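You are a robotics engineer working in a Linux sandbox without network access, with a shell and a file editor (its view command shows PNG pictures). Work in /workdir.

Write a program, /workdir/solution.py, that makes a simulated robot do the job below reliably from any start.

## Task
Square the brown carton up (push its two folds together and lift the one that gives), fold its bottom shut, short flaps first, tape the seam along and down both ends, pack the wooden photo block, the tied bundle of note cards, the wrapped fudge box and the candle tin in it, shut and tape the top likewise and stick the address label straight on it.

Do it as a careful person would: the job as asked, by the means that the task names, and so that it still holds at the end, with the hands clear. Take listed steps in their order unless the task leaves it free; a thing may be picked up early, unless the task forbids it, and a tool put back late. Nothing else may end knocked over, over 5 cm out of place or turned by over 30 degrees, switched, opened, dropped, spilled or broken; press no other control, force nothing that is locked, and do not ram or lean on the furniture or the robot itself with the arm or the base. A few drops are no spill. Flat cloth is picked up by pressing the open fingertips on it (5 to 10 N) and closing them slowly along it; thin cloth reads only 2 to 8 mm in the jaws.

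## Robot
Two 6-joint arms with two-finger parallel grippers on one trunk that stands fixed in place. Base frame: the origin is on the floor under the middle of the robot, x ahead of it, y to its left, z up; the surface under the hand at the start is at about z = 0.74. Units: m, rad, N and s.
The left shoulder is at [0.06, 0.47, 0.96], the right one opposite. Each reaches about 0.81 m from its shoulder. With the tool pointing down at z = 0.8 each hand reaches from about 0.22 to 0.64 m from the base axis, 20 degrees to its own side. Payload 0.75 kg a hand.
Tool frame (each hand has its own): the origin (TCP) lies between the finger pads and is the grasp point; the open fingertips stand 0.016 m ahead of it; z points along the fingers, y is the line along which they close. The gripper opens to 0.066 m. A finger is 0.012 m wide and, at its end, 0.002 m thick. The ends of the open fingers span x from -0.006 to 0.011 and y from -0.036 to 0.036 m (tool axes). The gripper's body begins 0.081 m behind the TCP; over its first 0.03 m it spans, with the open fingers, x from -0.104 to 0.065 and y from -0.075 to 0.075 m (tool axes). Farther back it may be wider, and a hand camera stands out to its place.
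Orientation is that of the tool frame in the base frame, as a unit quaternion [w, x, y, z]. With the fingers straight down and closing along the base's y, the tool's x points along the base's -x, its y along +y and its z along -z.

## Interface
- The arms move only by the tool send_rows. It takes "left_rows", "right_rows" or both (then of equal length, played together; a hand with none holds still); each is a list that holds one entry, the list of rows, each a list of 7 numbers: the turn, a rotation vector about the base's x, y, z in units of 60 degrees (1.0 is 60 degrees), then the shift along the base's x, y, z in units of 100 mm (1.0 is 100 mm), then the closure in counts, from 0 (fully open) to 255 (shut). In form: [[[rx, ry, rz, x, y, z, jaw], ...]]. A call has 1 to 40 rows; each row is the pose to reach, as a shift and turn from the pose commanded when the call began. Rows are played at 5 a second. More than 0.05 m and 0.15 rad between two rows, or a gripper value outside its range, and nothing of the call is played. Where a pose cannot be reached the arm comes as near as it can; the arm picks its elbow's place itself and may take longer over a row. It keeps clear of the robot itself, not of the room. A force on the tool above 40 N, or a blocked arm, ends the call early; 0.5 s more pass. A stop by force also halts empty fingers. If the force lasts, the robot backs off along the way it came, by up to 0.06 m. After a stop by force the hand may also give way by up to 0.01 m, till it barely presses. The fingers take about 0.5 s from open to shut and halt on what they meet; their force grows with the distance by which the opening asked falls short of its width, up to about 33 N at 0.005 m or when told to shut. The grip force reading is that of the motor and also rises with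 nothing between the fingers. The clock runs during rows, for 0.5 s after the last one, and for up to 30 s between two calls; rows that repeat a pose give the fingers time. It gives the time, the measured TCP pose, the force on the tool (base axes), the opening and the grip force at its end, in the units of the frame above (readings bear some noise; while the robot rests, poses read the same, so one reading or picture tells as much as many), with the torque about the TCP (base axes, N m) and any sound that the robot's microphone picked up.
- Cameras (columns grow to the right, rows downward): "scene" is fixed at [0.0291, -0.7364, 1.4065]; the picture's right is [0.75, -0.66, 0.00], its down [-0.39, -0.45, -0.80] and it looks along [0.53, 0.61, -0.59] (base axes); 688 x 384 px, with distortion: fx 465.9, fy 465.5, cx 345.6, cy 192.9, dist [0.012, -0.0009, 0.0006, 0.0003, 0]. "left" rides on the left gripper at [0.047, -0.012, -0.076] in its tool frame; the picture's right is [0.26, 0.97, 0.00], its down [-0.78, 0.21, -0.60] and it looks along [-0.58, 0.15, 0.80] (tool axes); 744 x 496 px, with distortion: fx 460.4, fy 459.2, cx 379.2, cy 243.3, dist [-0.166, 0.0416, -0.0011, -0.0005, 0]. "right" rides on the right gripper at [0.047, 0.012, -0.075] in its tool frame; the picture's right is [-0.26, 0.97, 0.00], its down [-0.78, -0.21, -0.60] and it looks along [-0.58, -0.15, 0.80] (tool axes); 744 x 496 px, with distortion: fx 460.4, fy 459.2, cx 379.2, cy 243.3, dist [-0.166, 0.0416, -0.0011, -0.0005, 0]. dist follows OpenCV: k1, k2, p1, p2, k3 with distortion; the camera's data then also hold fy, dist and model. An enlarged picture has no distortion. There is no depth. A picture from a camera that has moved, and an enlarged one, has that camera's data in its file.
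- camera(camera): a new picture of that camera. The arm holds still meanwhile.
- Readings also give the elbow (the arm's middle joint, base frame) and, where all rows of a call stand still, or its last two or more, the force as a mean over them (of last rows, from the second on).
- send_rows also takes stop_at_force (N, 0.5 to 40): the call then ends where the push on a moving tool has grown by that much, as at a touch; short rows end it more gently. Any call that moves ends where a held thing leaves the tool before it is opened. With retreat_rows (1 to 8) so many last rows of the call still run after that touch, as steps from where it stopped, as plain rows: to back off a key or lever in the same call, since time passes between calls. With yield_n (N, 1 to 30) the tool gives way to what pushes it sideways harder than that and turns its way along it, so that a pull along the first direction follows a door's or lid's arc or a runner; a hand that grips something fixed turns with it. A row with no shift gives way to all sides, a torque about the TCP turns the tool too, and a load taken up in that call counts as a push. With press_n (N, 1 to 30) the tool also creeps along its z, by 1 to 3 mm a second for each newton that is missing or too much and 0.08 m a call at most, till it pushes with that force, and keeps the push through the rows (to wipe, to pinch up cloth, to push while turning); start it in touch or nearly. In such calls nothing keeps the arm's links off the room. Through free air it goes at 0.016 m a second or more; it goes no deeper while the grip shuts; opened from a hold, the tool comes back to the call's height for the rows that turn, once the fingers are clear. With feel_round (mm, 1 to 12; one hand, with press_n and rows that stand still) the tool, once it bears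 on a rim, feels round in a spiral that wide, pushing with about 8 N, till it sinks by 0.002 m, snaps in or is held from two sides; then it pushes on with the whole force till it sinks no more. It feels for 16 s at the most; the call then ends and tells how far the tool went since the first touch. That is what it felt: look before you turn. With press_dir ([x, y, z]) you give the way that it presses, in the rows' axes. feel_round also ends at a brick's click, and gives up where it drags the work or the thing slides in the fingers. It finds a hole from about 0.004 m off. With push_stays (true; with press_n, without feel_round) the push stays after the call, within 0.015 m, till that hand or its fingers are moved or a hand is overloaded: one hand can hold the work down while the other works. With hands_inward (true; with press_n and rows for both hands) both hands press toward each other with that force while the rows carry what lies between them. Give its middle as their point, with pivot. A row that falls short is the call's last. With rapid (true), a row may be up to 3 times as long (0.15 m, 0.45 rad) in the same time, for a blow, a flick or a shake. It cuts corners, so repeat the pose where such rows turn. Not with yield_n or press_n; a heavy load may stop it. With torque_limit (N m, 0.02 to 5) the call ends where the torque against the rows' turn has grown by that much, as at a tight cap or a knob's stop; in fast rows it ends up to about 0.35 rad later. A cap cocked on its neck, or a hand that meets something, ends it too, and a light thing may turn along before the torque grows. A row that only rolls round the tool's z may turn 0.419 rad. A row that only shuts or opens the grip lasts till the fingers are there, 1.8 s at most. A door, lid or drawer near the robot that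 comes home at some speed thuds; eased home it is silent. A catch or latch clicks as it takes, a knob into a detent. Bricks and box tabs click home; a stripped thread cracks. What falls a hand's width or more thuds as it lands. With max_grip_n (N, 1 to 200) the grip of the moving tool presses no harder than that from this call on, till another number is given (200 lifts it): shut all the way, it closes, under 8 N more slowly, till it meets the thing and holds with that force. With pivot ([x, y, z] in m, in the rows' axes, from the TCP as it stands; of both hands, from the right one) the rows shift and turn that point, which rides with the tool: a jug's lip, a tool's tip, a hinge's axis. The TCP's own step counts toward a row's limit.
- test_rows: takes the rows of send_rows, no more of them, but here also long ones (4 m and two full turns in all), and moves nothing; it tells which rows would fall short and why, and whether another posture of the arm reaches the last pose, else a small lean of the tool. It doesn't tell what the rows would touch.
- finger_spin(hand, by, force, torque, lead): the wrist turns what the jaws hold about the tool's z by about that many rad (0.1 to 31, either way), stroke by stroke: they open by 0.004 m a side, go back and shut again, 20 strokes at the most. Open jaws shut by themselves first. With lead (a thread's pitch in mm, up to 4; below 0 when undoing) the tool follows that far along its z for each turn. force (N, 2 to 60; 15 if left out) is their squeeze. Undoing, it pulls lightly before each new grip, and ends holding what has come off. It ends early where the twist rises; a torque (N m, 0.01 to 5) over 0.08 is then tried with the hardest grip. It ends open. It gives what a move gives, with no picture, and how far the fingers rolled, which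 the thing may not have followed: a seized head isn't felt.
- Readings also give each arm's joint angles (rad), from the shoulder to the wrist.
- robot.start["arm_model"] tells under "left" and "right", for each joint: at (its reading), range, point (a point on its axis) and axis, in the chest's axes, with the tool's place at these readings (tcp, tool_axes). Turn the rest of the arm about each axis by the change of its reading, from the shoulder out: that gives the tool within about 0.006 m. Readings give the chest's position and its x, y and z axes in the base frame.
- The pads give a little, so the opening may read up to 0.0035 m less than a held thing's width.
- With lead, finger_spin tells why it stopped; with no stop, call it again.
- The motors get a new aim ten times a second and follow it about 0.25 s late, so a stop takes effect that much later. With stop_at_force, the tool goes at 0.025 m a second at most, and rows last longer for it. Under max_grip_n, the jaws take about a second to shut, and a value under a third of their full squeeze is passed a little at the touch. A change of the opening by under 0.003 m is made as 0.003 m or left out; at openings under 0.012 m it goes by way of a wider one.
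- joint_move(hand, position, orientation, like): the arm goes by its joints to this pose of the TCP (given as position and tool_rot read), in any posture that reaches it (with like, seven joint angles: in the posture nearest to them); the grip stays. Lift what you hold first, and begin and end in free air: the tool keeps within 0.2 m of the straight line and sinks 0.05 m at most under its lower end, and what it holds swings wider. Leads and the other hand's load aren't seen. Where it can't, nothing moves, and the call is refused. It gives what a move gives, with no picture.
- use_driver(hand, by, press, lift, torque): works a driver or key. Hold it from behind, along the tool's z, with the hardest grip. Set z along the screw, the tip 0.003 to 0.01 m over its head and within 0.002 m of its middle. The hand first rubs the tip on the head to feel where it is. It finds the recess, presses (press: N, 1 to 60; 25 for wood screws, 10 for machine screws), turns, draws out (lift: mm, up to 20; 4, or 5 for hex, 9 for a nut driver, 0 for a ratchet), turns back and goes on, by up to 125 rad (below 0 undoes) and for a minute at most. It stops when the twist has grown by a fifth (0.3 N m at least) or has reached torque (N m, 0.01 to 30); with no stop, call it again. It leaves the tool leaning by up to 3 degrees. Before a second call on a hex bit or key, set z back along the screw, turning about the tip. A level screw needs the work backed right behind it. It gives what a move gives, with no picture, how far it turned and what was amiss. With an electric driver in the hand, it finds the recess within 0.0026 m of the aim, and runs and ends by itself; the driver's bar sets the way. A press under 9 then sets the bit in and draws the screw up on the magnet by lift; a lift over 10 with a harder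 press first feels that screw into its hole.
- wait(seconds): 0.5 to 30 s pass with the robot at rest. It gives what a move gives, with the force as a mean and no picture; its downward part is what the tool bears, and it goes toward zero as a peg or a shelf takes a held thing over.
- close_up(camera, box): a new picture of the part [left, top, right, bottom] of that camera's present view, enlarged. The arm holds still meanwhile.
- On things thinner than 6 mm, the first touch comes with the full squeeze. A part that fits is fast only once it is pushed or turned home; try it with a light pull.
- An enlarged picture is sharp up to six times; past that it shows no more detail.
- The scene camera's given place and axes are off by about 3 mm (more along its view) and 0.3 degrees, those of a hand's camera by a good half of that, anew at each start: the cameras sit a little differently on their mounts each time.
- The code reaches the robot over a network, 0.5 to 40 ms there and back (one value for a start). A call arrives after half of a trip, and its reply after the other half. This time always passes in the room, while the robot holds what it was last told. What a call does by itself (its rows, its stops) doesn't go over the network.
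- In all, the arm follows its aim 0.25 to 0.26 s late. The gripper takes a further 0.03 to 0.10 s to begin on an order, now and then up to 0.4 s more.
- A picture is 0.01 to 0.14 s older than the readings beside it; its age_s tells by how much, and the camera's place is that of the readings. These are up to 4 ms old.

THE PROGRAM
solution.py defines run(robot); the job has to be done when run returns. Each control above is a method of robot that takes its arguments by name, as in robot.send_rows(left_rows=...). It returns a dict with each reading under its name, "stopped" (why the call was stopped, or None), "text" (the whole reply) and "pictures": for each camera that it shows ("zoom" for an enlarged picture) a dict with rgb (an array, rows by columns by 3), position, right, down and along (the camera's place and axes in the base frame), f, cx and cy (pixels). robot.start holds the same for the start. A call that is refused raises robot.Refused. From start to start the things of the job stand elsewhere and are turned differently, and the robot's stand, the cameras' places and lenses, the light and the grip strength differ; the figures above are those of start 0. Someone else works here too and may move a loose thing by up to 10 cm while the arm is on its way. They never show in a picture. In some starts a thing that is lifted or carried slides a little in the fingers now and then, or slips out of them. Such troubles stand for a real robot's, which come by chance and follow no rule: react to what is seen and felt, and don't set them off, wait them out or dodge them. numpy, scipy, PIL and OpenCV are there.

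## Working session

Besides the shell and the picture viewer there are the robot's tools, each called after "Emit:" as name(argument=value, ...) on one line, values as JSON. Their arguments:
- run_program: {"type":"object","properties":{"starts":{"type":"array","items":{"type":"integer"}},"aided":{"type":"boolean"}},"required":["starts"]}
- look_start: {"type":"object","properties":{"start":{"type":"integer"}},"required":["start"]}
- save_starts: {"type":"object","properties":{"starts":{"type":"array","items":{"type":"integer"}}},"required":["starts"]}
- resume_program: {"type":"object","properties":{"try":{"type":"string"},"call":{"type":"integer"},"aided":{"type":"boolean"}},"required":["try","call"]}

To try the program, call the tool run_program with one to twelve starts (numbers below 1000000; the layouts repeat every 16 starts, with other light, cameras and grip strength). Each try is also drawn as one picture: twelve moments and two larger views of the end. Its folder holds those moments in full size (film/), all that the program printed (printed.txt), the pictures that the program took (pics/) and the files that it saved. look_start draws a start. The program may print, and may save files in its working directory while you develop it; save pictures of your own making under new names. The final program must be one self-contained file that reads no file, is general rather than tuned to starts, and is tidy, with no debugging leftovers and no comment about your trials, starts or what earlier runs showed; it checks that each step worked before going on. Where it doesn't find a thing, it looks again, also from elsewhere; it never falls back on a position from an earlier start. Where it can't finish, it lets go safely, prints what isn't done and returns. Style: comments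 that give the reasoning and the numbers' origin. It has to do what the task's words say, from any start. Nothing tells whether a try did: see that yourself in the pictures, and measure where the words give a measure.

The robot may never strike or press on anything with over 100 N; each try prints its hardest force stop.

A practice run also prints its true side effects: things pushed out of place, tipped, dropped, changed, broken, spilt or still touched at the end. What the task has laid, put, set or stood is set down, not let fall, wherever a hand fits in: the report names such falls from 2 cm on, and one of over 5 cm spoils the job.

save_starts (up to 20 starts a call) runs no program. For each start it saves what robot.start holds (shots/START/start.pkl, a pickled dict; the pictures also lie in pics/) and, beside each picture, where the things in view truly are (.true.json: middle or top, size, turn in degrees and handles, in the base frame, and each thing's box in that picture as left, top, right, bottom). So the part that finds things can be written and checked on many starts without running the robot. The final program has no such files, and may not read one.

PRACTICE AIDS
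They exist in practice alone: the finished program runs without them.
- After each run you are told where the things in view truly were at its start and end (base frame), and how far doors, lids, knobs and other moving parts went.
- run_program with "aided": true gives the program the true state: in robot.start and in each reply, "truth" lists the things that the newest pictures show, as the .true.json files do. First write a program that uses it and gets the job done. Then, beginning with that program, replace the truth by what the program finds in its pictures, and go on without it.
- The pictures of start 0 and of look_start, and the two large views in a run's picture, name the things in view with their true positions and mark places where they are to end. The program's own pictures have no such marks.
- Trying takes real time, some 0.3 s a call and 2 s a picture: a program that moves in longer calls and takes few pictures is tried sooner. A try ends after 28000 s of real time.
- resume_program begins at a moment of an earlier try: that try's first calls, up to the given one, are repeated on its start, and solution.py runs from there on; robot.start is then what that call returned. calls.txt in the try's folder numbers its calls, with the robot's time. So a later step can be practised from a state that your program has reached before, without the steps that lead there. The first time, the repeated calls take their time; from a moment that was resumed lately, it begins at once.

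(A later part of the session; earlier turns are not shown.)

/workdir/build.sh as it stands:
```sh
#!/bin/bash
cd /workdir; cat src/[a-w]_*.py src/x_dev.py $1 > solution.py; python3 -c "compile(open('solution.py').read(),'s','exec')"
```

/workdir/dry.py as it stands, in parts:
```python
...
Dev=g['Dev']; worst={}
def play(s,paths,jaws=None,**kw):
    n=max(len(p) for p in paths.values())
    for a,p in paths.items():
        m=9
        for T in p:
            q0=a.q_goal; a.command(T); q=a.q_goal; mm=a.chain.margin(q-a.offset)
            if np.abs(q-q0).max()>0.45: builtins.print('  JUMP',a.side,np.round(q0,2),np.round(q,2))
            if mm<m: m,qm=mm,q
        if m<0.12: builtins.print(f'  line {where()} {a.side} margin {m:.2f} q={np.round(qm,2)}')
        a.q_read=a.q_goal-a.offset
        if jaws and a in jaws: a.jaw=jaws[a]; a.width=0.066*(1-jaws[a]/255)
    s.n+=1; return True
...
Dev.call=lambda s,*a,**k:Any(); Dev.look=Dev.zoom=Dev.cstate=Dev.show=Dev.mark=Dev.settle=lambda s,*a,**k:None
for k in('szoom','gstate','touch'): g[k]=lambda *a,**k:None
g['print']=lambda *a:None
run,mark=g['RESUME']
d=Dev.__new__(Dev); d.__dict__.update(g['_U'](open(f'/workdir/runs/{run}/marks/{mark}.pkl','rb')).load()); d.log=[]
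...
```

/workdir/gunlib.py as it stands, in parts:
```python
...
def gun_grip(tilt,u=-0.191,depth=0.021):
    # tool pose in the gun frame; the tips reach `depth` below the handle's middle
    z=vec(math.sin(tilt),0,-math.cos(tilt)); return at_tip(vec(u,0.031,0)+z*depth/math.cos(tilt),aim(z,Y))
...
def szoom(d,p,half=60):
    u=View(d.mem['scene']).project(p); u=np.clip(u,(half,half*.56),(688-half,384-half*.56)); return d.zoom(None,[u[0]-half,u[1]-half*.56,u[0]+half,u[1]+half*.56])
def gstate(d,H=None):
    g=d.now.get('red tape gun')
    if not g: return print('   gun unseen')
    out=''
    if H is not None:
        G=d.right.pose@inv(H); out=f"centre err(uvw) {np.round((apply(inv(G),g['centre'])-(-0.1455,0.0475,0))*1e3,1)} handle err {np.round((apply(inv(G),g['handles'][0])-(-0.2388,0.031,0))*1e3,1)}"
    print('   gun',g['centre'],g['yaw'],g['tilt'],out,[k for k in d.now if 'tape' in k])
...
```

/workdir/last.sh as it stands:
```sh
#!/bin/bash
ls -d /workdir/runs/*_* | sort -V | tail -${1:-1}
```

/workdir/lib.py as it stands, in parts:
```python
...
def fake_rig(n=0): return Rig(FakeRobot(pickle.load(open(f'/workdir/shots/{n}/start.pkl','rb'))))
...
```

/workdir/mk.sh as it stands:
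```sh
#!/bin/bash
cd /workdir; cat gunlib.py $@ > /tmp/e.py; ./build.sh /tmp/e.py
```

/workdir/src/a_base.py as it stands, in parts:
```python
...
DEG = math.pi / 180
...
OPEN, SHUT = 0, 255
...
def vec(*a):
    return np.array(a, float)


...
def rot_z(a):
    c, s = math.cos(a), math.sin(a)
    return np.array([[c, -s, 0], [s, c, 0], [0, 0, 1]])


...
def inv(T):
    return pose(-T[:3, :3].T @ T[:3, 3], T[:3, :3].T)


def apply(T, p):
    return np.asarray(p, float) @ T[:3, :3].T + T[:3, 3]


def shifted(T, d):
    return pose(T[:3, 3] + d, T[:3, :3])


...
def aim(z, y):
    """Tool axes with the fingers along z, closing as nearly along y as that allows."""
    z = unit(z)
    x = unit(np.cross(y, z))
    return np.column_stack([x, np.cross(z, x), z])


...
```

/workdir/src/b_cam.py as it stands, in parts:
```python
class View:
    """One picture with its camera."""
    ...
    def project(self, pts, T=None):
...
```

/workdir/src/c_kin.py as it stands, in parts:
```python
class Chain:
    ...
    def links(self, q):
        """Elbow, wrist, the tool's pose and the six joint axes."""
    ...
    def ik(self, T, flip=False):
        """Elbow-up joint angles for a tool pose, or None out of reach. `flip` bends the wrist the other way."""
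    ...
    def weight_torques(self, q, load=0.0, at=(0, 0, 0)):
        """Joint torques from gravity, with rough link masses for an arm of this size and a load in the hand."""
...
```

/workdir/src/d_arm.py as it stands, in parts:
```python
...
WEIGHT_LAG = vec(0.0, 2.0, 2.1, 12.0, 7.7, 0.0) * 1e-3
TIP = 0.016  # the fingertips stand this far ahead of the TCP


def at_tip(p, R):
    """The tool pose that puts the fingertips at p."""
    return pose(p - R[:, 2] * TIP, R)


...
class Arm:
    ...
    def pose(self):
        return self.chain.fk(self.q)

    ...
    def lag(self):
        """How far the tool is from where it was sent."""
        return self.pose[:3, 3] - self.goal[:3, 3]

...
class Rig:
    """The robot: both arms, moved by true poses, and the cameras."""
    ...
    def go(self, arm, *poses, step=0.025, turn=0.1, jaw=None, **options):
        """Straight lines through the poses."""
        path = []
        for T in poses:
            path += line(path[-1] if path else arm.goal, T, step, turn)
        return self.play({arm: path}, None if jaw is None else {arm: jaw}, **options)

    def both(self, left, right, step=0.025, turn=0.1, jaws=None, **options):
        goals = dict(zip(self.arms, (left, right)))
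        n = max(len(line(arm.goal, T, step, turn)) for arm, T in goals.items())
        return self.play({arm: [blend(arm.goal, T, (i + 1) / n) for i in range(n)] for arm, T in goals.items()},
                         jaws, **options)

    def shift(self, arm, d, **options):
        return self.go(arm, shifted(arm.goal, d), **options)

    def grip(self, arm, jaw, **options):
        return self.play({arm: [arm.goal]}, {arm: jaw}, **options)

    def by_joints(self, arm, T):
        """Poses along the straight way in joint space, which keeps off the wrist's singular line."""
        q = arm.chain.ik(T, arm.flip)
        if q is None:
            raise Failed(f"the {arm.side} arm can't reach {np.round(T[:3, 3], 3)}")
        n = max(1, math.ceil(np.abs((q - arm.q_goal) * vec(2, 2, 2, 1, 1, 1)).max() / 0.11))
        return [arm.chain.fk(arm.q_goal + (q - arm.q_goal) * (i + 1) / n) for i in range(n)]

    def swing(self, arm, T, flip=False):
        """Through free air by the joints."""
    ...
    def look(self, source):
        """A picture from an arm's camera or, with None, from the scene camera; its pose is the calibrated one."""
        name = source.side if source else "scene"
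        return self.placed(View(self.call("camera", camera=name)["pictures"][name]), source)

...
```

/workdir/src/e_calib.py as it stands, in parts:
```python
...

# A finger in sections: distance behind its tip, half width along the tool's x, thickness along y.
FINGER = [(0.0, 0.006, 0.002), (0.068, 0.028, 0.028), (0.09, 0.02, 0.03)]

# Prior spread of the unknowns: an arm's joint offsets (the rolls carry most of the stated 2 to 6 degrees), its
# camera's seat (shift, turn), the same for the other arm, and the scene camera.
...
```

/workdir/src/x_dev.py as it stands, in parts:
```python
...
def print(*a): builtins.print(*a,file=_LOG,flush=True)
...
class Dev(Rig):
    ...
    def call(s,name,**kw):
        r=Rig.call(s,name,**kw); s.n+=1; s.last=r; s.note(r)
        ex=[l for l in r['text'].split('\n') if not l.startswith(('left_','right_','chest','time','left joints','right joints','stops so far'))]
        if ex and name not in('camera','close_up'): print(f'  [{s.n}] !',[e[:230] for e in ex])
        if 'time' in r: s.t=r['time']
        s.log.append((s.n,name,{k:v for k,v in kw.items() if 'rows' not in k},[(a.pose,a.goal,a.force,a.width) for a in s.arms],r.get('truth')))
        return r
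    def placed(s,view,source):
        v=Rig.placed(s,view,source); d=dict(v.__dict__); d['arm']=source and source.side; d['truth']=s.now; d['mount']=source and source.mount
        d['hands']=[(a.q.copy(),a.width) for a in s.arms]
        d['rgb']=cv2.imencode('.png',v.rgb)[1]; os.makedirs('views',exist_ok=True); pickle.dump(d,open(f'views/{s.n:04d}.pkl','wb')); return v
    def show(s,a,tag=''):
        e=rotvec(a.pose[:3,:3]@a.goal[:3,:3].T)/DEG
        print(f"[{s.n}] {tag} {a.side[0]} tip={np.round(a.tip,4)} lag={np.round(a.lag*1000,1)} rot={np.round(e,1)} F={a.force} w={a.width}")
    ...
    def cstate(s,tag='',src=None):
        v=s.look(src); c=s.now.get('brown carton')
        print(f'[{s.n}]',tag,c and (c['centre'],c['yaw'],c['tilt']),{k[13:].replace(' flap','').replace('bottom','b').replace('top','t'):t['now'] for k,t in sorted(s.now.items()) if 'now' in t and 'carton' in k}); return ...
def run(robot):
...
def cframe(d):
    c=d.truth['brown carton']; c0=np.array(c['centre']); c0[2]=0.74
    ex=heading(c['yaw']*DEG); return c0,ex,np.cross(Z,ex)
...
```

View /workdir/v/m.png

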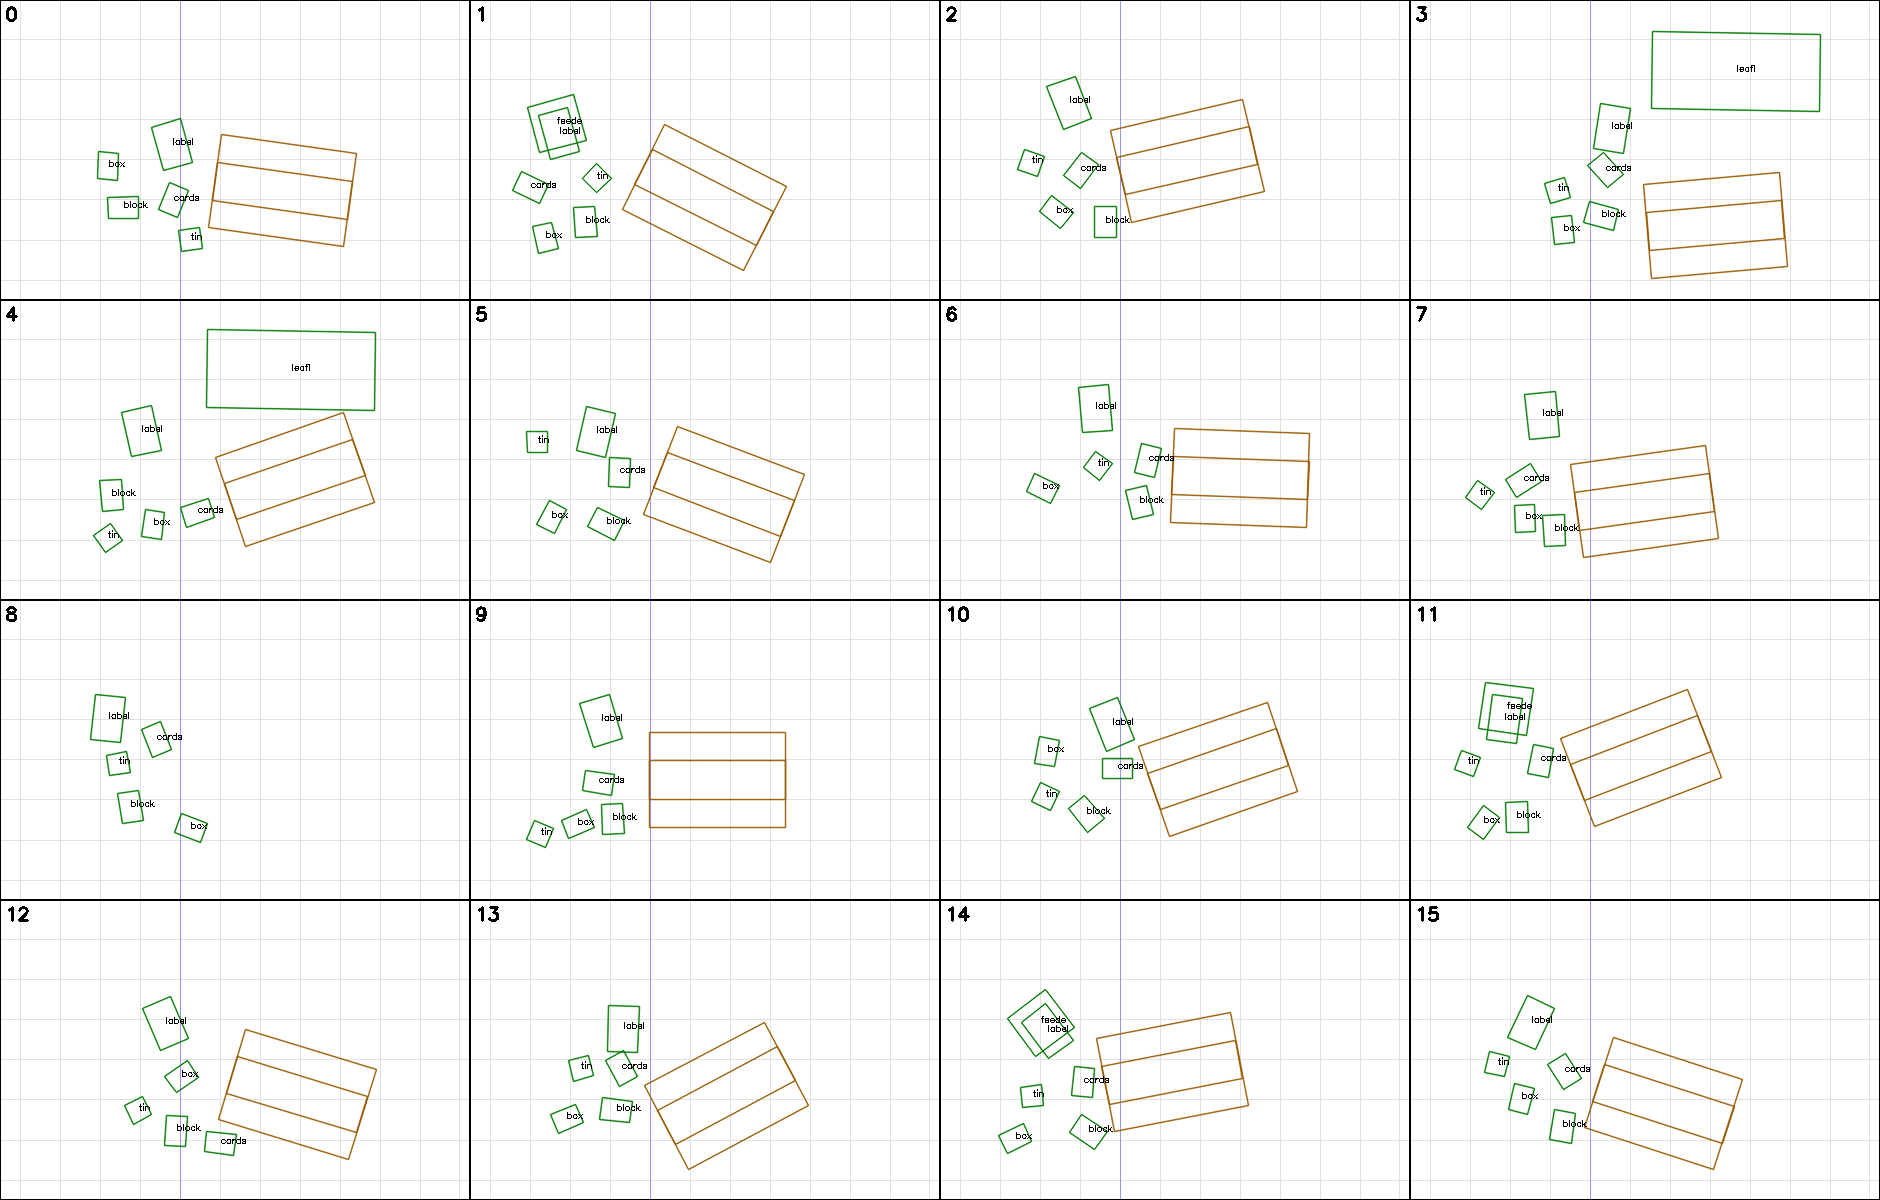

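```bash
cd /workdir; cat > src/c_room.py <<'EOF'


class Solid:
    """A box with half sizes `half` at the pose T; `round_` rounds its upright edges, up to a cylinder."""

    def __init__(self, T, half, round_=0.0):
        self.T, self.half, self.round = T, np.array(half, float), round_

    def distance(self, points):
        q = np.abs((points - self.T[:3, 3]) @ self.T[:3, :3]) - self.half
        xy = q[:, :2] + self.round
        flat = np.linalg.norm(np.maximum(xy, 0), axis=1) + np.minimum(xy.max(1), 0) - self.round
        return np.hypot(np.maximum(flat, 0), np.maximum(q[:, 2], 0)) + np.minimum(np.maximum(flat, q[:, 2]), 0)

    def moved(self, T):
        return Solid(T @ self.T, self.half, self.round)

    def skin(self, step=0.02):
        """Points on the surface."""
        grid = np.stack(np.meshgrid(*[np.linspace(-h, h, math.ceil(2 * h / step) + 1) for h in self.half]), -1)
        p = grid.reshape(-1, 3)
        p = p[(np.abs(p) > self.half - 1e-9).any(1)]
        core = np.clip(p[:, :2], self.round - self.half[:2], self.half[:2] - self.round)
        out = p[:, :2] - core
        p[:, :2] = core + out * np.minimum(1, self.round / (np.linalg.norm(out, axis=1, keepdims=True) + 1e-9))
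        return apply(self.T, p)


def block(x0, x1, y0, y1, z0, z1, round_=0.0):
    return Solid(pose(vec(x0 + x1, y0 + y1, z0 + z1) / 2), vec(x1 - x0, y1 - y0, z1 - z0) / 2, round_)


TIP = 0.016  # the fingertips stand this far ahead of the TCP
# A finger in sections: distance behind its tip, half width along the tool's x, thickness along y.
FINGER = [(0.0, 0.006, 0.002), (0.068, 0.028, 0.028), (0.09, 0.02, 0.03)]
# The rest of the hand in tool axes, from the data sheet's bounds: finger rail, hand camera, bracket, motors.
HAND = [block(-0.02, 0.02, -0.075, 0.075, -0.102, -0.076), block(0.028, 0.065, -0.026, 0.026, -0.097, -0.064),
        block(-0.104, -0.062, -0.022, 0.022, -0.14, -0.095), block(-0.07, 0.0, -0.022, 0.022, -0.16, -0.125),
        block(-0.028, 0.028, -0.032, 0.032, -0.22, -0.1)]
HAND_SKIN = np.concatenate([part.skin(0.025) for part in HAND])


def finger_skin(width, beyond=0.0):
    """Points on both fingers in tool axes, from `beyond` behind the tips on."""
    back, half, thick = np.transpose(FINGER)
    return np.array([(s * np.interp(b, back, half), side * (width / 2 + t * np.interp(b, back, thick)), TIP - b)
                     for b in (0.0, 0.01, 0.02, 0.035, 0.05, 0.068, 0.09) if b >= beyond
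                     for s in (-1, 0, 1) for t in (0, 1) for side in (-1, 1)])


def clearance(points, solids):
    return min([solid.distance(points).min() for solid in solids], default=1.0)
EOF
python3 - <<'EOF'
import re
p='/workdir/src/e_calib.py'; s=open(p).read()
s=s.replace("""# A finger in sections: distance behind its tip, half width along the tool's x, thickness along y.
FINGER = [(0.0, 0.006, 0.002), (0.068, 0.028, 0.028), (0.09, 0.02, 0.03)]

""","")
open(p,'w').write(s)
p='/workdir/src/d_arm.py'; s=open(p).read()
s=s.replace("TIP = 0.016  # the fingertips stand this far ahead of the TCP\n","")
open(p,'w').write(s)
EOF
cat >> gunlib.py <<'EOF'
def carton_frame(d):
    c0,ex,ey=cframe(d); return pose(c0,np.column_stack([ex,ey,Z]))
def walls(d):
    F=carton_frame(d); print('    ',{k[13:]:np.round(apply(inv(F),t['pivot'])*1e3,1).tolist() for k,t in d.now.items() if 'wall' in k})
def rel(d,F,*arms):
    print('    ',*[f"{a.side[0]} tip {np.round(apply(inv(F),a.tip)*1e3,1)} lag {np.round(a.lag@F[:3,:3]*1e3,1)} F {np.round(a.force@F[:3,:3],1)} w {a.width}" for a in arms])
EOF
cat > e8.py <<'EOF'
RESUME=('019_start11','calib')
def main(d,L,R):
    d.look(R); d.cstate('start'); F=carton_frame(d)
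    G=pose((0.485,-0.388,0.769),rot_z(16*DEG))@pose((0.1455,-0.0475,0)); H=gun_grip(0,u=-0.191,depth=0.017)
    d.swing(R,shifted(G@H,Z*0.08)); d.go(R,G@H,step=0.015); d.grip(R,SHUT)
    G2=pose((0.45,-0.56,0.769),rot_z(16*DEG))@pose((0.1455,-0.0475,0))
    d.go(R,G2@H,step=0.015); d.show(R); d.grip(R,OPEN); d.shift(R,Z*0.09); d.look(R); gstate(d)
    K=at_tip(vec(0.07,0,0.011),aim(-Z,-X)); F2=pose((0.44,-0.13,0.74),rot_z(-90*DEG))
    d.go(R,shifted(F@K,Z*0.1)); d.go(R,shifted(F@K,-Z*0.008),step=0.012); d.show(R)
    d.go(R,shifted(F2@K,-Z*0.008),step=0.01,turn=0.05); d.show(R); d.shift(R,Z*0.08); d.cstate('dragged'); d.mark('dragged')
    F=carton_frame(d); c0,ex,ey=cframe(d); P=lambda x,y,z:apply(F,(x,y,z))
    def RL(a): return aim(ex*math.sin(a*DEG)-Z*math.cos(a*DEG),-ex)
    def RR(a): return aim(-ex*math.sin(a*DEG)-Z*math.cos(a*DEG),-ex)
    d.play({L:d.by_joints(L,at_tip(P(-0.112,0,0.07),RL(36))),R:d.by_joints(R,at_tip(P(0.252,0,0.07),RR(35)))},{L:SHUT,R:SHUT})
    d.both(at_tip(P(-0.112,0,0.002),RL(36)),at_tip(P(0.252,0,0.002),RR(35)),step=0.012); rel(d,F,L,R)
    for x,z,xl in ((0.240,0.002,-0.102),(0.232,0.003,-0.096),(0.226,0.006,-0.092),(0.222,0.012,-0.09),(0.22,0.02,-0.09)):
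        d.both(at_tip(P(xl,0,0.0),RL(36)),at_tip(P(x,0,z),RR(35)),step=0.004); rel(d,F,L,R); d.cstate()
    B=lambda th,r:P(0.1+r*math.cos(th*DEG),0,r*math.sin(th*DEG))
    th0=10
    for th in (20,40,60,80,92):
        n=max(2,(th-th0)//4); ths=np.linspace(th0,th,n+1)[1:]; th0=th
        d.play({L:[at_tip(P(-0.094,0,0.0),RL(36+8*min(1,t/60))) for t in ths],R:[at_tip(B(t,0.124),RR(35)) for t in ths]})
        rel(d,F,L,R); d.cstate(th)
    walls(d); d.mark('pushed')
    d.play({R:[at_tip(B(t,0.124),RR(35)) for t in np.arange(88,40,-4)]}); d.cstate('back')
    d.both(shifted(L.goal,-ex*0.02+Z*0.08),shifted(R.goal,ex*0.03+Z*0.1)); d.cstate('free')
    d.call('wait',seconds=10); d.cstate('10 s')
    d.mark('squared')
EOF
python3 - <<'EOF'
p='/workdir/src/x_dev.py'; s=open(p).read()
s=s.replace("""{k[13:].replace(' flap','').replace('bottom','b').replace('top','t'):t['now'] for k,t in sorted(s.now.items()) if 'now' in t and 'carton' in k})""","""' '.join(''.join(w[0] for w in k[13:].replace(' flap','').split())+f"={t['now']:.1f}" for k,t in sorted(s.now.items()) if 'now' in t and 'carton' in k and abs(t['now'])>0.6))""")
open(p,'w').write(s)
p='/workdir/dry.py'; s=open(p).read()
s=s.replace("for k in('szoom','gstate','touch')","for k in('szoom','gstate','touch','walls','rel')")
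open(p,'w').write(s)
EOF
./mk.sh e8.py; python3 dry.py
```

```text
dry ok
```

Emit:
resume_program(try="019_start11", call=34, aided=true)

```text
start 11: the program ran to its end; ended at 98 s after 42 calls; force stops 0; side effects: none; picture: runs/030_start11/film.png
truly, at the start (base frame, m): brown carton middle [0.48, -0.063, 0.742], turned -69.0 degrees; wooden photo block middle [0.357, 0.183, 0.752], turned -88.0 degrees; brown carton inside top [0.441, -0.078, 0.813], turned -69.0 degrees; tied bundle of note cards middle [0.498, 0.123, 0.75], turned -100.0 degrees; wrapped fudge box middle [0.344, 0.267, 0.757], turned 54.0 degrees; candle tin middle [0.491, 0.306, 0.757], turned -110.0 degrees; address label middle [0.602, 0.214, 0.815], turned -98.0 degrees; brown carton left bottom flap middle [0.395, -0.064, 0.748], turned to 0.0 degrees (shut 90.0, open 0.0); brown carton front bottom flap middle [0.402, -0.093, 0.742], turned to 0.0 degrees (shut 90.0, open 0.0); brown carton left wall middle [0.469, -0.035, 0.748], turned to 2.0 degrees (shut 90.0, open 0.0); label feeder middle [0.628, 0.21, 0.777], turned -98.0 degrees; brown carton back bottom flap middle [0.452, -0.224, 0.751], turned to 0.0 degrees (shut 90.0, open 0.0); brown carton back wall middle [0.53, -0.194, 0.751], turned to 178.0 degrees (shut 90.0, open 0.0); brown carton left top flap middle [0.544, -0.007, 0.748], turned to 0.0 degrees (shut 90.0, open 0.0); brown carton front top flap middle [0.559, -0.034, 0.742], turned to 0.0 degrees (shut 90.0, open 0.0)
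truly, at the end (base frame, m): brown carton middle [0.443, -0.139, 0.742], turned -90.0 degrees; wooden photo block middle [0.357, 0.183, 0.752], turned -88.0 degrees; brown carton inside top [0.401, -0.139, 0.813], turned -90.0 degrees; tied bundle of note cards middle [0.498, 0.123, 0.75], turned -100.0 degrees; wrapped fudge box middle [0.344, 0.267, 0.757], turned 54.0 degrees; candle tin middle [0.491, 0.306, 0.757], turned -110.0 degrees; address label middle [0.602, 0.214, 0.815], turned -98.0 degrees; brown carton left wall middle [0.443, -0.109, 0.748], turned to 2.0 degrees (shut 90.0, open 0.0); brown carton left bottom flap middle [0.363, -0.109, 0.748], turned to 0.0 degrees (shut 90.0, open 0.0); brown carton left top flap middle [0.523, -0.108, 0.748], turned to 0.0 degrees (shut 90.0, open 0.0); brown carton front bottom flap middle [0.36, -0.139, 0.742], turned to 0.1 degrees (shut 90.0, open 0.0); brown carton front top flap middle [0.527, -0.138, 0.742], turned to 0.0 degrees (shut 90.0, open 0.0); brown carton right wall middle [0.444, -0.309, 0.744], turned to 2.0 degrees (shut 90.0, open 0.0); brown carton back wall middle [0.444, -0.279, 0.751], turned to 178.0 degrees (shut 90.0, open 0.0); brown carton right top flap middle [0.524, -0.309, 0.744], turned to -0.0 degrees (shut 90.0, open 0.0); brown carton right bottom flap middle [0.365, -0.309, 0.744], turned to 0.0 degrees (shut 90.0, open 0.0)
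truly, parts that move: brown carton left bottom flap turns from 90 (shut) to 0 (open) degrees: 0 at the start, 0 to 0 on the way, 0 at the end; brown carton front bottom flap turns from 90 (shut) to 0 (open) degrees: 0 at the start, 0 to 0.1 on the way, 0.1 at the end; brown carton left wall turns from 90 (shut) to 0 (open) degrees: 2 at the start, 2 to 2 on the way, 2 at the end; brown carton back bottom flap turns from 90 (shut) to 0 (open) degrees: 0 at the start, 0 to 0 on the way, 0 at the end; brown carton back wall turns from 90 (shut) to 0 (open) degrees: 178 at the start, 178 to 178 on the way, 178 at the end; brown carton left top flap turns from 90 (shut) to 0 (open) degrees: 0 at the start, 0 to 0 on the way, 0 at the end; brown carton front top flap turns from 90 (shut) to 0 (open) degrees: 0 at the start, 0 to 0 on the way, 0 at the end; brown carton right bottom flap turns from 90 (shut) to 0 (open) degrees: -0 at the start, -0 to -0 on the way, 0 at the end
```

```bash
cd /workdir; cat $(./last.sh)/out.txt
```

```text
[36] start ([0.48, -0.063, 0.742], -69.0, 0) 
[40]  r tip=[ 0.4114 -0.5874  0.7514] lag=[ 0.5  1.1 -0.6] rot=[-0.1 -0.1  0.7] F=[-4.1  2.1  3.5] w=0.0217
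   gun [0.45, -0.559, 0.769] 17.0 0  ['red tape gun']
[45]  r tip=[ 0.5055 -0.1288  0.7522] lag=[ 0.3 -0.5  9.2] rot=[ 0.1 -0.3 -0.2] F=[-3.  -2.4 10.1] w=0.0659
[46]  r tip=[ 0.4461 -0.1948  0.7528] lag=[5.7 5.  9.8] rot=[ 1.  -1.6  0.5] F=[6.1 4.8 3.5] w=0.0657
[48] dragged ([0.443, -0.128, 0.742], -89.0, 0) bw=178.0 lw=2.0
== mark dragged call 48
     l tip [-110.1   -2.1    2.6] lag [ 1.8 -2.1  0.6] F [-4.9 -4.8  3.1] w 0.0 r tip [252.9  10.7  17.1] lag [ 0.8 10.2 15.1] F [ -1.4 -11.4  26.3] w 0.0
     l tip [-103.6    1.2    1.3] lag [-1.6  1.2  1.4] F [-5.3 -5.5  3.1] w 0.0 r tip [250.2  15.5  16.3] lag [10.1 14.6 14.4] F [ 3.3  0.1 20.5] w 0.0
[52]  ([0.443, -0.128, 0.742], -89.0, 0) bw=178.0 lw=2.0
     l tip [-99.6   3.9   1.5] lag [-3.5  3.7  1.5] F [-7.6 -5.4  4.3] w 0.0 r tip [236.    8.3  13.1] lag [ 4.   7.9 10.1] F [0.3 1.4 8.1] w 0.0
[54]  ([0.444, -0.132, 0.742], -90.0, 0) bw=178.0 lw=2.0
     l tip [-97.1   6.    2.1] lag [-5.   5.9  2.2] F [-9.7 -6.3  4.1] w 0.0 r tip [230.9   3.9   9.3] lag [4.9 3.6 3.3] F [2.8 3.3 3.4] w 0.0
[56]  ([0.445, -0.133, 0.744], -91.0, 2) bw=178.0 lw=2.0
     l tip [-95.3   6.    1.7] lag [-5.2  5.8  1.8] F [-6.5 -4.5  2.9] w 0.0 r tip [222.4  -1.1  10.7] lag [ 0.4 -1.1 -1.3] F [ 0.6  4.5 -4. ] w 0.0
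[58]  ([0.445, -0.135, 0.744], -91.0, 1) bw=178.0 lw=2.0
     l tip [-94.5   5.5   1.6] lag [-4.4  5.3  1.7] F [-6.1 -4.7  3.6] w 0.0 r tip [220.8  -1.7  19. ] lag [ 0.7 -1.7 -1. ] F [ 1.1  3.7 -3.3] w 0.0
[60]  ([0.445, -0.136, 0.744], -91.0, 1) bw=178.0 lw=2.0
     l tip [-93.5   0.9   1.7] lag [0.5 0.8 1.7] F [ 5.7  4.9 -2.3] w 0.0 r tip [217.1  -1.   40.6] lag [ 0.6 -0.9 -1.8] F [ 1.1  4.4 -3.2] w 0.0
[62] 20 ([0.443, -0.139, 0.742], -90.0, 0) bw=178.0 lw=2.0
     l tip [-93.7   0.7   1.7] lag [0.2 0.7 1.6] F [ 4.8  4.8 -1.5] w 0.0 r tip [195.8   0.7  78.5] lag [ 0.8  0.7 -1.2] F [-0.9  0.  -3.5] w 0.0
[64] 40 ([0.443, -0.139, 0.742], -90.0, 0) bw=178.0 lw=2.0
     l tip [-93.   -0.6   2. ] lag [ 0.9 -0.6  2. ] F [ 4.2  4.3 -2.8] w 0.0 r tip [162.4  -0.7 105.8] lag [ 0.4 -0.6 -1.6] F [ 0.5 -0.1 -2.8] w 0.0
[66] 60 ([0.443, -0.139, 0.742], -90.0, 0) bw=178.0 lw=2.0
     l tip [-93.3  -0.3   2. ] lag [ 0.6 -0.3  2. ] F [ 5.2  4.  -1.2] w 0.0 r tip [122.5  -0.4 120.8] lag [ 1.  -0.4 -1.3] F [ 0.7 -1.9 -3.1] w 0.0
[68] 80 ([0.443, -0.139, 0.742], -90.0, 0) bw=178.0 lw=2.0
     l tip [-93.6  -0.2   2. ] lag [ 0.4 -0.3  2. ] F [ 3.3  3.1 -1.5] w 0.0 r tip [ 95.5   0.3 123.1] lag [-0.2  0.2 -0.8] F [ 1.6 -4.9 -0.3] w 0.0
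[70] 92 ([0.443, -0.139, 0.742], -90.0, 0) bw=178.0 lw=2.0
     {'left wall': [40.0, 1.0, 9.0], 'back wall': [240.0, 2.0, 9.0]}
== mark pushed call 70
[72] back ([0.443, -0.139, 0.742], -90.0, 0) bw=178.0 lw=2.0
[74] free ([0.443, -0.139, 0.742], -90.0, 0) bw=178.0 lw=2.0
[76] 10 s ([0.443, -0.139, 0.742], -90.0, 0) bw=178.0 lw=2.0
== mark squared call 76
```

```bash
cd /workdir; cat > e8.py <<'EOF'
RESUME=('030_start11','dragged')
def main(d,L,R):
    F=carton_frame(d); c0,ex,ey=cframe(d); P=lambda x,y,z:apply(F,(x,y,z))
    def RL(a): return aim(ex*math.sin(a*DEG)-Z*math.cos(a*DEG),-ex)
    def RR(a): return aim(-ex*math.sin(a*DEG)-Z*math.cos(a*DEG),-ex)
    def hook(p,a=17): return at_tip(p,RR(a))@pose((0,0.033,0))
    d.play({L:d.by_joints(L,at_tip(P(-0.112,0,0.07),RL(30))),R:d.by_joints(R,hook(P(0.252,0,0.07)))},{L:SHUT,R:OPEN})
    d.both(at_tip(P(-0.112,0,0.002),RL(30)),hook(P(0.252,0,0.002)),step=0.012); rel(d,F,L,R)
    for x,z,xl in ((0.238,0.001,-0.102),(0.230,0.002,-0.096),(0.224,0.005,-0.092),(0.222,0.012,-0.09),(0.22,0.02,-0.09)):
        d.both(at_tip(P(xl,0,0.0),RL(30)),hook(P(x,0,z)),step=0.004); rel(d,F,L,R); d.cstate()
    B=lambda th,r:P(0.1+r*math.cos(th*DEG),0,r*math.sin(th*DEG))
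    th0=10
    for th in (20,40,60,80,92):
        n=max(2,(th-th0)//4); ths=np.linspace(th0,th,n+1)[1:]; th0=th
        d.play({L:[at_tip(P(-0.094,0,0.0),RL(30+14*min(1,t/60))) for t in ths],R:[hook(B(t,0.13)) for t in ths]})
        rel(d,F,L,R); d.cstate(th)
    walls(d); d.mark('pushed')
    d.play({R:[hook(B(t,0.13)) for t in np.arange(88,40,-4)]}); d.cstate('back')
    d.both(shifted(L.goal,-ex*0.02+Z*0.08),shifted(R.goal,ex*0.03+Z*0.1)); d.cstate('free')
    d.call('wait',seconds=10); d.cstate('10 s')
    d.mark('squared')
EOF
./mk.sh e8.py; python3 dry.py
```

```text
dry ok
```

Emit:
resume_program(try="030_start11", call=48, aided=true)

```text
start 11: the program ran to its end; ended at 98 s after 28 calls; force stops 0; side effects: none; picture: runs/031_start11/film.png
truly, at the start (base frame, m): brown carton middle [0.48, -0.063, 0.742], turned -69.0 degrees; wooden photo block middle [0.357, 0.183, 0.752], turned -88.0 degrees; brown carton inside top [0.441, -0.078, 0.813], turned -69.0 degrees; tied bundle of note cards middle [0.498, 0.123, 0.75], turned -100.0 degrees; wrapped fudge box middle [0.344, 0.267, 0.757], turned 54.0 degrees; candle tin middle [0.491, 0.306, 0.757], turned -110.0 degrees; address label middle [0.602, 0.214, 0.815], turned -98.0 degrees; brown carton left bottom flap middle [0.395, -0.064, 0.748], turned to 0.0 degrees (shut 90.0, open 0.0); brown carton front bottom flap middle [0.402, -0.093, 0.742], turned to 0.0 degrees (shut 90.0, open 0.0); brown carton left wall middle [0.469, -0.035, 0.748], turned to 2.0 degrees (shut 90.0, open 0.0); label feeder middle [0.628, 0.21, 0.777], turned -98.0 degrees; brown carton back bottom flap middle [0.452, -0.224, 0.751], turned to 0.0 degrees (shut 90.0, open 0.0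); brown carton back wall middle [0.53, -0.194, 0.751], turned to 178.0 degrees (shut 90.0, open 0.0); brown carton left top flap middle [0.544, -0.007, 0.748], turned to 0.0 degrees (shut 90.0, open 0.0); brown carton front top flap middle [0.559, -0.034, 0.742], turned to 0.0 degrees (shut 90.0, open 0.0)
truly, at the end (base frame, m): wooden photo block middle [0.357, 0.183, 0.752], turned -88.0 degrees; brown carton inside top [0.409, -0.12, 0.814], turned -90.0 degrees; tied bundle of note cards middle [0.498, 0.123, 0.75], turned -100.0 degrees; wrapped fudge box middle [0.344, 0.267, 0.757], turned 54.0 degrees; candle tin middle [0.491, 0.306, 0.757], turned -110.0 degrees; address label middle [0.602, 0.214, 0.815], turned -98.0 degrees; brown carton left wall middle [0.451, -0.089, 0.748], turned to 2.0 degrees (shut 90.0, open 0.0); brown carton left bottom flap middle [0.371, -0.09, 0.748], turned to 0.1 degrees (shut 90.0, open 0.0); brown carton left top flap middle [0.531, -0.089, 0.748], turned to 0.1 degrees (shut 90.0, open 0.0); brown carton front bottom flap middle [0.367, -0.12, 0.742], turned to -0.0 degrees (shut 90.0, open 0.0); brown carton front top flap middle [0.535, -0.119, 0.742], turned to -0.1 degrees (shut 90.0, open 0.0); brown carton back wall middle [0.452, -0.259, 0.751], turned to 178.0 degrees (shut 90.0, open 0.0); brown carton back bottom flap middle [0.368, -0.26, 0.75], turned to 0.4 degrees (shut 90.0, open 0.0); brown carton back top flap middle [0.536, -0.259, 0.75], turned to 0.4 degrees (shut 90.0, open 0.0); red tape gun middle [0.45, -0.559, 0.769], turned 17.0 degrees; label feeder middle [0.628, 0.21, 0.777], turned -98.0 degrees
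truly, parts that move: brown carton left bottom flap turns from 90 (shut) to 0 (open) degrees: 0 at the start, 0 to 0.1 on the way, 0.1 at the end; brown carton front bottom flap turns from 90 (shut) to 0 (open) degrees: 0 at the start, 0 to 0.1 on the way, -0 at the end; brown carton left wall turns from 90 (shut) to 0 (open) degrees: 2 at the start, 2 to 2 on the way, 2 at the end; brown carton back bottom flap turns from 90 (shut) to 0 (open) degrees: 0 at the start, 0 to 0.4 on the way, 0.4 at the end; brown carton back wall turns from 90 (shut) to 0 (open) degrees: 178 at the start, 178 to 178 on the way, 178 at the end; brown carton left top flap turns from 90 (shut) to 0 (open) degrees: 0 at the start, 0 to 0.1 on the way, 0.1 at the end; brown carton front top flap turns from 90 (shut) to 0 (open) degrees: 0 at the start, -0.1 to 0 on the way, -0.1 at the end; brown carton right bottom flap turns from 90 (shut) to 0 (open) degrees: -0 at the start, -0.1 to -0 on the way, -0.1 at the end
```

```bash
cd /workdir; cat $(./last.sh)/out.txt
```

```text
     l tip [-110.1   -0.2    4.5] lag [ 1.8 -0.3  2.5] F [-2.5 -2.7  1.6] w 0.0 r tip [220.7  -0.6  11.4] lag [ 0.2 -0.6 -0.3] F [-0.7  1.4  2. ] w 0.0658
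     l tip [-103.7    1.6    1.4] lag [-1.7  1.6  1.4] F [-7.5 -6.2  3.3] w 0.0 r tip [206.4   0.2  10.7] lag [-0.   0.2  0.1] F [ 0.8 -4.1  0.9] w 0.0658
[52]  None bw=178.0 lw=2.0
     l tip [-101.1    5.3    1.4] lag [-5.   5.2  1.4] F [-10.3  -6.7   5.1] w 0.0 r tip [206.4   2.3  10.7] lag [ 7.9  2.3 -0.9] F [ 5.4 -4.2  1.6] w 0.0659
[54]  None bw=178.0 lw=2.0
     l tip [-99.8   7.5   1.4] lag [-7.7  7.3  1.4] F [-12.4  -6.4   6.3] w 0.0 r tip [207.5   3.2  11. ] lag [14.9  3.1 -3.6] F [ 6.5 -0.6 -3.5] w 0.0659
[56]  None bw=178.0 lw=2.0
     l tip [-99.5   8.    1.4] lag [-9.4  7.9  1.4] F [-14.2  -7.4   6.3] w 0.0 r tip [207.7   3.7  18.9] lag [17.   3.7 -2.7] F [ 6.6 -0.6 -3.4] w 0.0659
[58]  None bw=178.0 lw=2.0
     l tip [-99.5   8.1   1.4] lag [-9.4  8.   1.4] F [-13.3  -7.1   6.4] w 0.0 r tip [207.3   4.4  26.9] lag [18.6  4.3 -2.7] F [ 9.4 -0.7 -3.3] w 0.0659
[60]  None bw=178.0 lw=2.0
     l tip [-100.3    8.7    1.7] lag [-6.3  8.5  1.7] F [ 2.3  6.  -0.1] w 0.0 r tip [204.1   3.2  52.1] lag [13.4  3.2 -2. ] F [ 5.6 -0.9 -2.1] w 0.0659
[62] 20 None bw=178.0 lw=2.0
     l tip [-103.2   10.3    1.5] lag [-9.1 10.1  1.5] F [-2.8  4.2  2.1] w 0.0 r tip [193.2   8.3  92. ] lag [24.8  8.  -1.1] F [10.9 -0.9 -1.3] w 0.0659
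[64] 40 None bw=178.0 lw=2.0
     l tip [-100.6    9.     3. ] lag [-6.5  8.8  3. ] F [ 0.9  2.6 -1. ] w 0.0 r tip [137.1   1.4 122.9] lag [3.6 1.3 0.7] F [ 2.3 -1.3 -1.6] w 0.0659
[66] 60 None bw=178.0 lw=2.0
     l tip [-100.     7.7    2. ] lag [-6.   7.4  2. ] F [0.4 3.1 0.5] w 0.0 r tip [106.5   8.5 140.4] lag [15.3  8.3  2.7] F [ 9.3 -5.   5.2] w 0.0659
[68] 80 None bw=178.0 lw=2.0
     l tip [-104.    11.2    1.5] lag [-9.9 10.9  1.6] F [-5.5  0.2  2.6] w 0.0 r tip [ 97.9  21.3 147. ] lag [33.8 20.8  7.5] F [18.2 -6.3 12. ] w 0.0659
[70] 92 None bw=178.0 lw=2.0
     {'back wall': [159.4, 21.2, 221.0], 'left wall': [4.3, 15.9, 95.0]}
== mark pushed call 70
[72] back None bw=178.0 lw=2.0
[74] free None bw=178.0 lw=2.0
[76] 10 s None bw=178.0 lw=2.0
== mark squared call 76
```

```bash
cd /workdir; python3 - <<'EOF'
p='/workdir/src/x_dev.py'; s=open(p).read()
s=s.replace("""    def placed(s,view,source):""","""    def play(s,paths,jaws=None,**kw):
        ok=Rig.play(s,paths,jaws,**kw)
        if ok: s.log.append((s.n,'stiff',{},[(a.side,a.chain.ik(a.cmd,a.flip),a.q_read.copy(),a.force,a.torque,a.way.copy(),a.load) for a in paths],None))
        return ok
    def placed(s,view,source):""")
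open(p,'w').write(s)
EOF
cat > e8.py <<'EOF'
RESUME=('030_start11','dragged')
def main(d,L,R):
    F=carton_frame(d); c0,ex,ey=cframe(d); P=lambda x,y,z:apply(F,(x,y,z))
    def RL(a): return aim(ex*math.sin(a*DEG)-Z*math.cos(a*DEG),-ex)
    def RR(a): return aim(-ex*math.sin(a*DEG)-Z*math.cos(a*DEG),-ex)
    def hook(p,a=17): return at_tip(p,RR(a))@pose((0,0.033,0))
    d.play({L:d.by_joints(L,at_tip(P(-0.112,0,0.07),RL(30))),R:d.by_joints(R,hook(P(0.252,0,0.07)))},{L:SHUT,R:OPEN})
    d.both(at_tip(P(-0.112,0,0.002),RL(30)),hook(P(0.252,0,0.002)),step=0.012); rel(d,F,L,R)
    for k in range(9):
        d.both(at_tip(P(-0.102+0.005*k,-0.003*k,0.0),RL(30)),hook(P(0.238-0.008*k,-0.002*k,0.001+0.001*k)),step=0.004); rel(d,F,L,R)
        if k>2: d.cstate()
    szoom(d,P(0.24,0,0),30); szoom(d,P(-0.1,0,0),30)
EOF
python3 - <<'EOF'
p='/workdir/gunlib.py'; s=open(p).read()
s=s.replace("u=View(d.mem['scene']).project(p);","u=(d.mem.get('sv') or d.mem.setdefault('sv',d.look(None))).project(p);")
open(p,'w').write(s)
EOF
./mk.sh e8.py; python3 dry.py
```

```text
dry ok
```

Emit:
resume_program(try="030_start11", call=48, aided=true)

```text
start 11: the program ran to its end; ended at 81 s after 20 calls; force stops 0; side effects: parcel is still touched; parcel right is still touched; parcel left is still touched; picture: runs/032_start11/film.png
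truly, at the start (base frame, m): brown carton middle [0.48, -0.063, 0.742], turned -69.0 degrees; wooden photo block middle [0.357, 0.183, 0.752], turned -88.0 degrees; brown carton inside top [0.441, -0.078, 0.813], turned -69.0 degrees; tied bundle of note cards middle [0.498, 0.123, 0.75], turned -100.0 degrees; wrapped fudge box middle [0.344, 0.267, 0.757], turned 54.0 degrees; candle tin middle [0.491, 0.306, 0.757], turned -110.0 degrees; address label middle [0.602, 0.214, 0.815], turned -98.0 degrees; brown carton left bottom flap middle [0.395, -0.064, 0.748], turned to 0.0 degrees (shut 90.0, open 0.0); brown carton front bottom flap middle [0.402, -0.093, 0.742], turned to 0.0 degrees (shut 90.0, open 0.0); brown carton left wall middle [0.469, -0.035, 0.748], turned to 2.0 degrees (shut 90.0, open 0.0); label feeder middle [0.628, 0.21, 0.777], turned -98.0 degrees; brown carton back bottom flap middle [0.452, -0.224, 0.751], turned to 0.0 degrees (shut 90.0, open 0.0); brown carton back wall middle [0.53, -0.194, 0.751], turned to 178.0 degrees (shut 90.0, open 0.0); brown carton left top flap middle [0.544, -0.007, 0.748], turned to 0.0 degrees (shut 90.0, open 0.0); brown carton front top flap middle [0.559, -0.034, 0.742], turned to 0.0 degrees (shut 90.0, open 0.0)
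truly, at the end (base frame, m): brown carton middle [0.453, -0.13, 0.742], turned -92.0 degrees; wooden photo block middle [0.357, 0.183, 0.752], turned -88.0 degrees; brown carton inside top [0.411, -0.128, 0.814], turned -92.0 degrees; tied bundle of note cards middle [0.498, 0.123, 0.75], turned -100.0 degrees; wrapped fudge box middle [0.344, 0.267, 0.757], turned 54.0 degrees; candle tin middle [0.491, 0.306, 0.757], turned -110.0 degrees; address label middle [0.602, 0.214, 0.815], turned -98.0 degrees; brown carton back wall middle [0.448, -0.27, 0.752], turned to 178.0 degrees (shut 90.0, open 0.0); brown carton left wall middle [0.455, -0.1, 0.749], turned to 2.0 degrees (shut 90.0, open 0.0); brown carton back top flap middle [0.531, -0.273, 0.752], turned to -0.0 degrees (shut 90.0, open 0.0); brown carton back bottom flap middle [0.364, -0.266, 0.752], turned to 0.0 degrees (shut 90.0, open 0.0); brown carton left top flap middle [0.535, -0.103, 0.749], turned to 0.0 degrees (shut 90.0, open 0.0); brown carton left bottom flap middle [0.375, -0.096, 0.749], turned to 0.0 degrees (shut 90.0, open 0.0); brown carton front top flap middle [0.537, -0.133, 0.742], turned to 0.0 degrees (shut 90.0, open 0.0); brown carton front bottom flap middle [0.37, -0.126, 0.742], turned to 0.1 degrees (shut 90.0, open 0.0); red tape gun middle [0.45, -0.559, 0.769], turned 17.0 degrees
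truly, parts that move: brown carton left bottom flap turns from 90 (shut) to 0 (open) degrees: 0 at the start, 0 to 0 on the way, 0 at the end; brown carton front bottom flap turns from 90 (shut) to 0 (open) degrees: 0 at the start, 0 to 0.1 on the way, 0.1 at the end; brown carton left wall turns from 90 (shut) to 0 (open) degrees: 2 at the start, 2 to 2 on the way, 2 at the end; brown carton back bottom flap turns from 90 (shut) to 0 (open) degrees: 0 at the start, 0 to 0 on the way, 0 at the end; brown carton back wall turns from 90 (shut) to 0 (open) degrees: 178 at the start, 178 to 178 on the way, 178 at the end; brown carton left top flap turns from 90 (shut) to 0 (open) degrees: 0 at the start, 0 to 0 on the way, 0 at the end; brown carton front top flap turns from 90 (shut) to 0 (open) degrees: 0 at the start, 0 to 0 on the way, 0 at the end; brown carton back top flap turns from 90 (shut) to 0 (open) degrees: -0 at the start, -0 to -0 on the way, -0 at the end
```

```bash
cd /workdir; cat $(./last.sh)/out.txt; cat > stiff.py <<'EOF'
from lib import *
rig=fake_rig(11); rows=[]
for run in sys.argv[1:]:
  for e in pickle.load(open(f'runs/{run}/log.pkl','rb')):
    if e[1]!='stiff': continue
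    for side,qc,qr,F,T,way,load in e[3]:
        ch=getattr(rig,side).chain; el,wr,P,ax=ch.links(qr); J=np.array([ch.shoulder,ch.shoulder,el,wr,wr,wr])
        tau=np.array([a@(np.cross(P[:3,3]-j,F)+T) for a,j in zip(ax,J)])
        rows.append((qr-qc,tau,ch.weight_torques(qr),way))
dq,tau,g,way=map(np.array,zip(*rows))
for j in range(6):
    A=np.c_[tau[:,j],g[:,j]]; x=np.linalg.lstsq(A,dq[:,j],rcond=None)[0]; print(j,x*1e3,'res',np.std(dq[:,j]-A@x)*1e3,'spread',np.std(dq[:,j])*1e3,np.std(tau[:,j]))
EOF
python3 stiff.py $(basename $(./last.sh))
```

```text
     l tip [-109.6   -2.4    3.6] lag [ 2.3 -2.3  1.5] F [-4.4 -4.8  2.1] w 0.0 r tip [220.9  -1.   10.9] lag [ 0.5 -1.  -0.8] F [-0.5  0.8  2.1] w 0.0658
     l tip [-103.9    1.6    1.4] lag [-2.   1.5  1.3] F [-6.8 -5.9  2.5] w 0.0 r tip [205.8   0.7  10.6] lag [-0.7  0.7 -0. ] F [ 1.3 -4.1  2.2] w 0.0658
     l tip [-102.3    3.2    1.4] lag [-5.3  6.1  1.5] F [-8.5 -6.9  3. ] w 0.0 r tip [205.2   1.   10.4] lag [ 6.7  3.  -1.2] F [ 2.9  2.  -1.7] w 0.0659
     l tip [-102.1    4.6    1.4] lag [-10.   10.4   1.5] F [-10.9  -5.3   5.3] w 0.0 r tip [205.4   1.1  11.2] lag [14.8  4.8 -1.4] F [ 5.8  4.1 -3.1] w 0.0659
     l tip [-101.8    6.7    1.4] lag [-14.6  15.4   1.5] F [-17.1  -7.3   7.6] w 0.0 r tip [205.6  -0.4  11.6] lag [22.9  5.4 -2. ] F [10.4  1.  -2.2] w 0.0659
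[55]  None bw=178.0 lw=2.0
     l tip [-101.1    8.8    1.3] lag [-18.9  20.4   1.4] F [-20.1  -7.9   9. ] w 0.0 r tip [205.7  -0.5  11.4] lag [31.   7.3 -3.1] F [13.6  3.9 -2.6] w 0.0659
[57]  None bw=178.0 lw=2.0
     l tip [-101.1   11.1    1.5] lag [-23.8  25.7   1.6] F [-22.9  -8.9  11. ] w 0.0 r tip [205.8  -1.   11.1] lag [38.9  8.9 -4.4] F [17.6  0.6 -3.2] w 0.0661
[59]  None bw=178.0 lw=2.0
     l tip [-100.9   13.5    1.4] lag [-28.6  31.1   1.5] F [-28.1  -9.1  13.4] w 0.0 r tip [205.9   1.8  11.2] lag [47.  13.4 -5.3] F [20.9  4.2 -3.8] w 0.0661
[61]  None bw=178.0 lw=2.0
     l tip [-100.8   16.7    1.3] lag [-33.5  37.2   1.5] F [-29.7  -8.8  14.2] w 0.0 r tip [205.9   0.3  11.1] lag [54.9 14.  -6.4] F [25.8 -3.2 -3.8] w 0.0661
[63]  None bw=178.0 lw=2.0
  [64] ! ['stopped in row 3 (right hand): the arm was blocked; the commanded pose is now the measured one']
     l tip [-101.6   18.     1.5] lag [0. 0. 0.] F [-1.4 -0.4  1.6] w 0.0 r tip [205.7   1.1  10.9] lag [0. 0. 0.] F [-0.3  0.8 -0.3] w 0.0659
[65]  None bw=178.0 lw=2.0
0 [12.9936  0.    ] res 7.634995312536506 spread 57.57633171034438 4.38483467270546
1 [7.9742 1.4255] res 8.605742514743243 spread 12.95915128452622 1.5403736360481755
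2 [4.7845 2.7235] res 5.014683194933701 spread 11.033001175163449 1.5984775141414924
3 [14.1315  8.0471] res 3.5890280529653764 spread 21.281851617552693 1.446627650700711
4 [ 3.2291 -6.6834] res 5.510062891194529 spread 6.905940905725011 1.5429937305081778
5 [ 46.5055 -33.9154] res 3.9210267060797737 spread 5.723560460427151 0.07193802543262699
```

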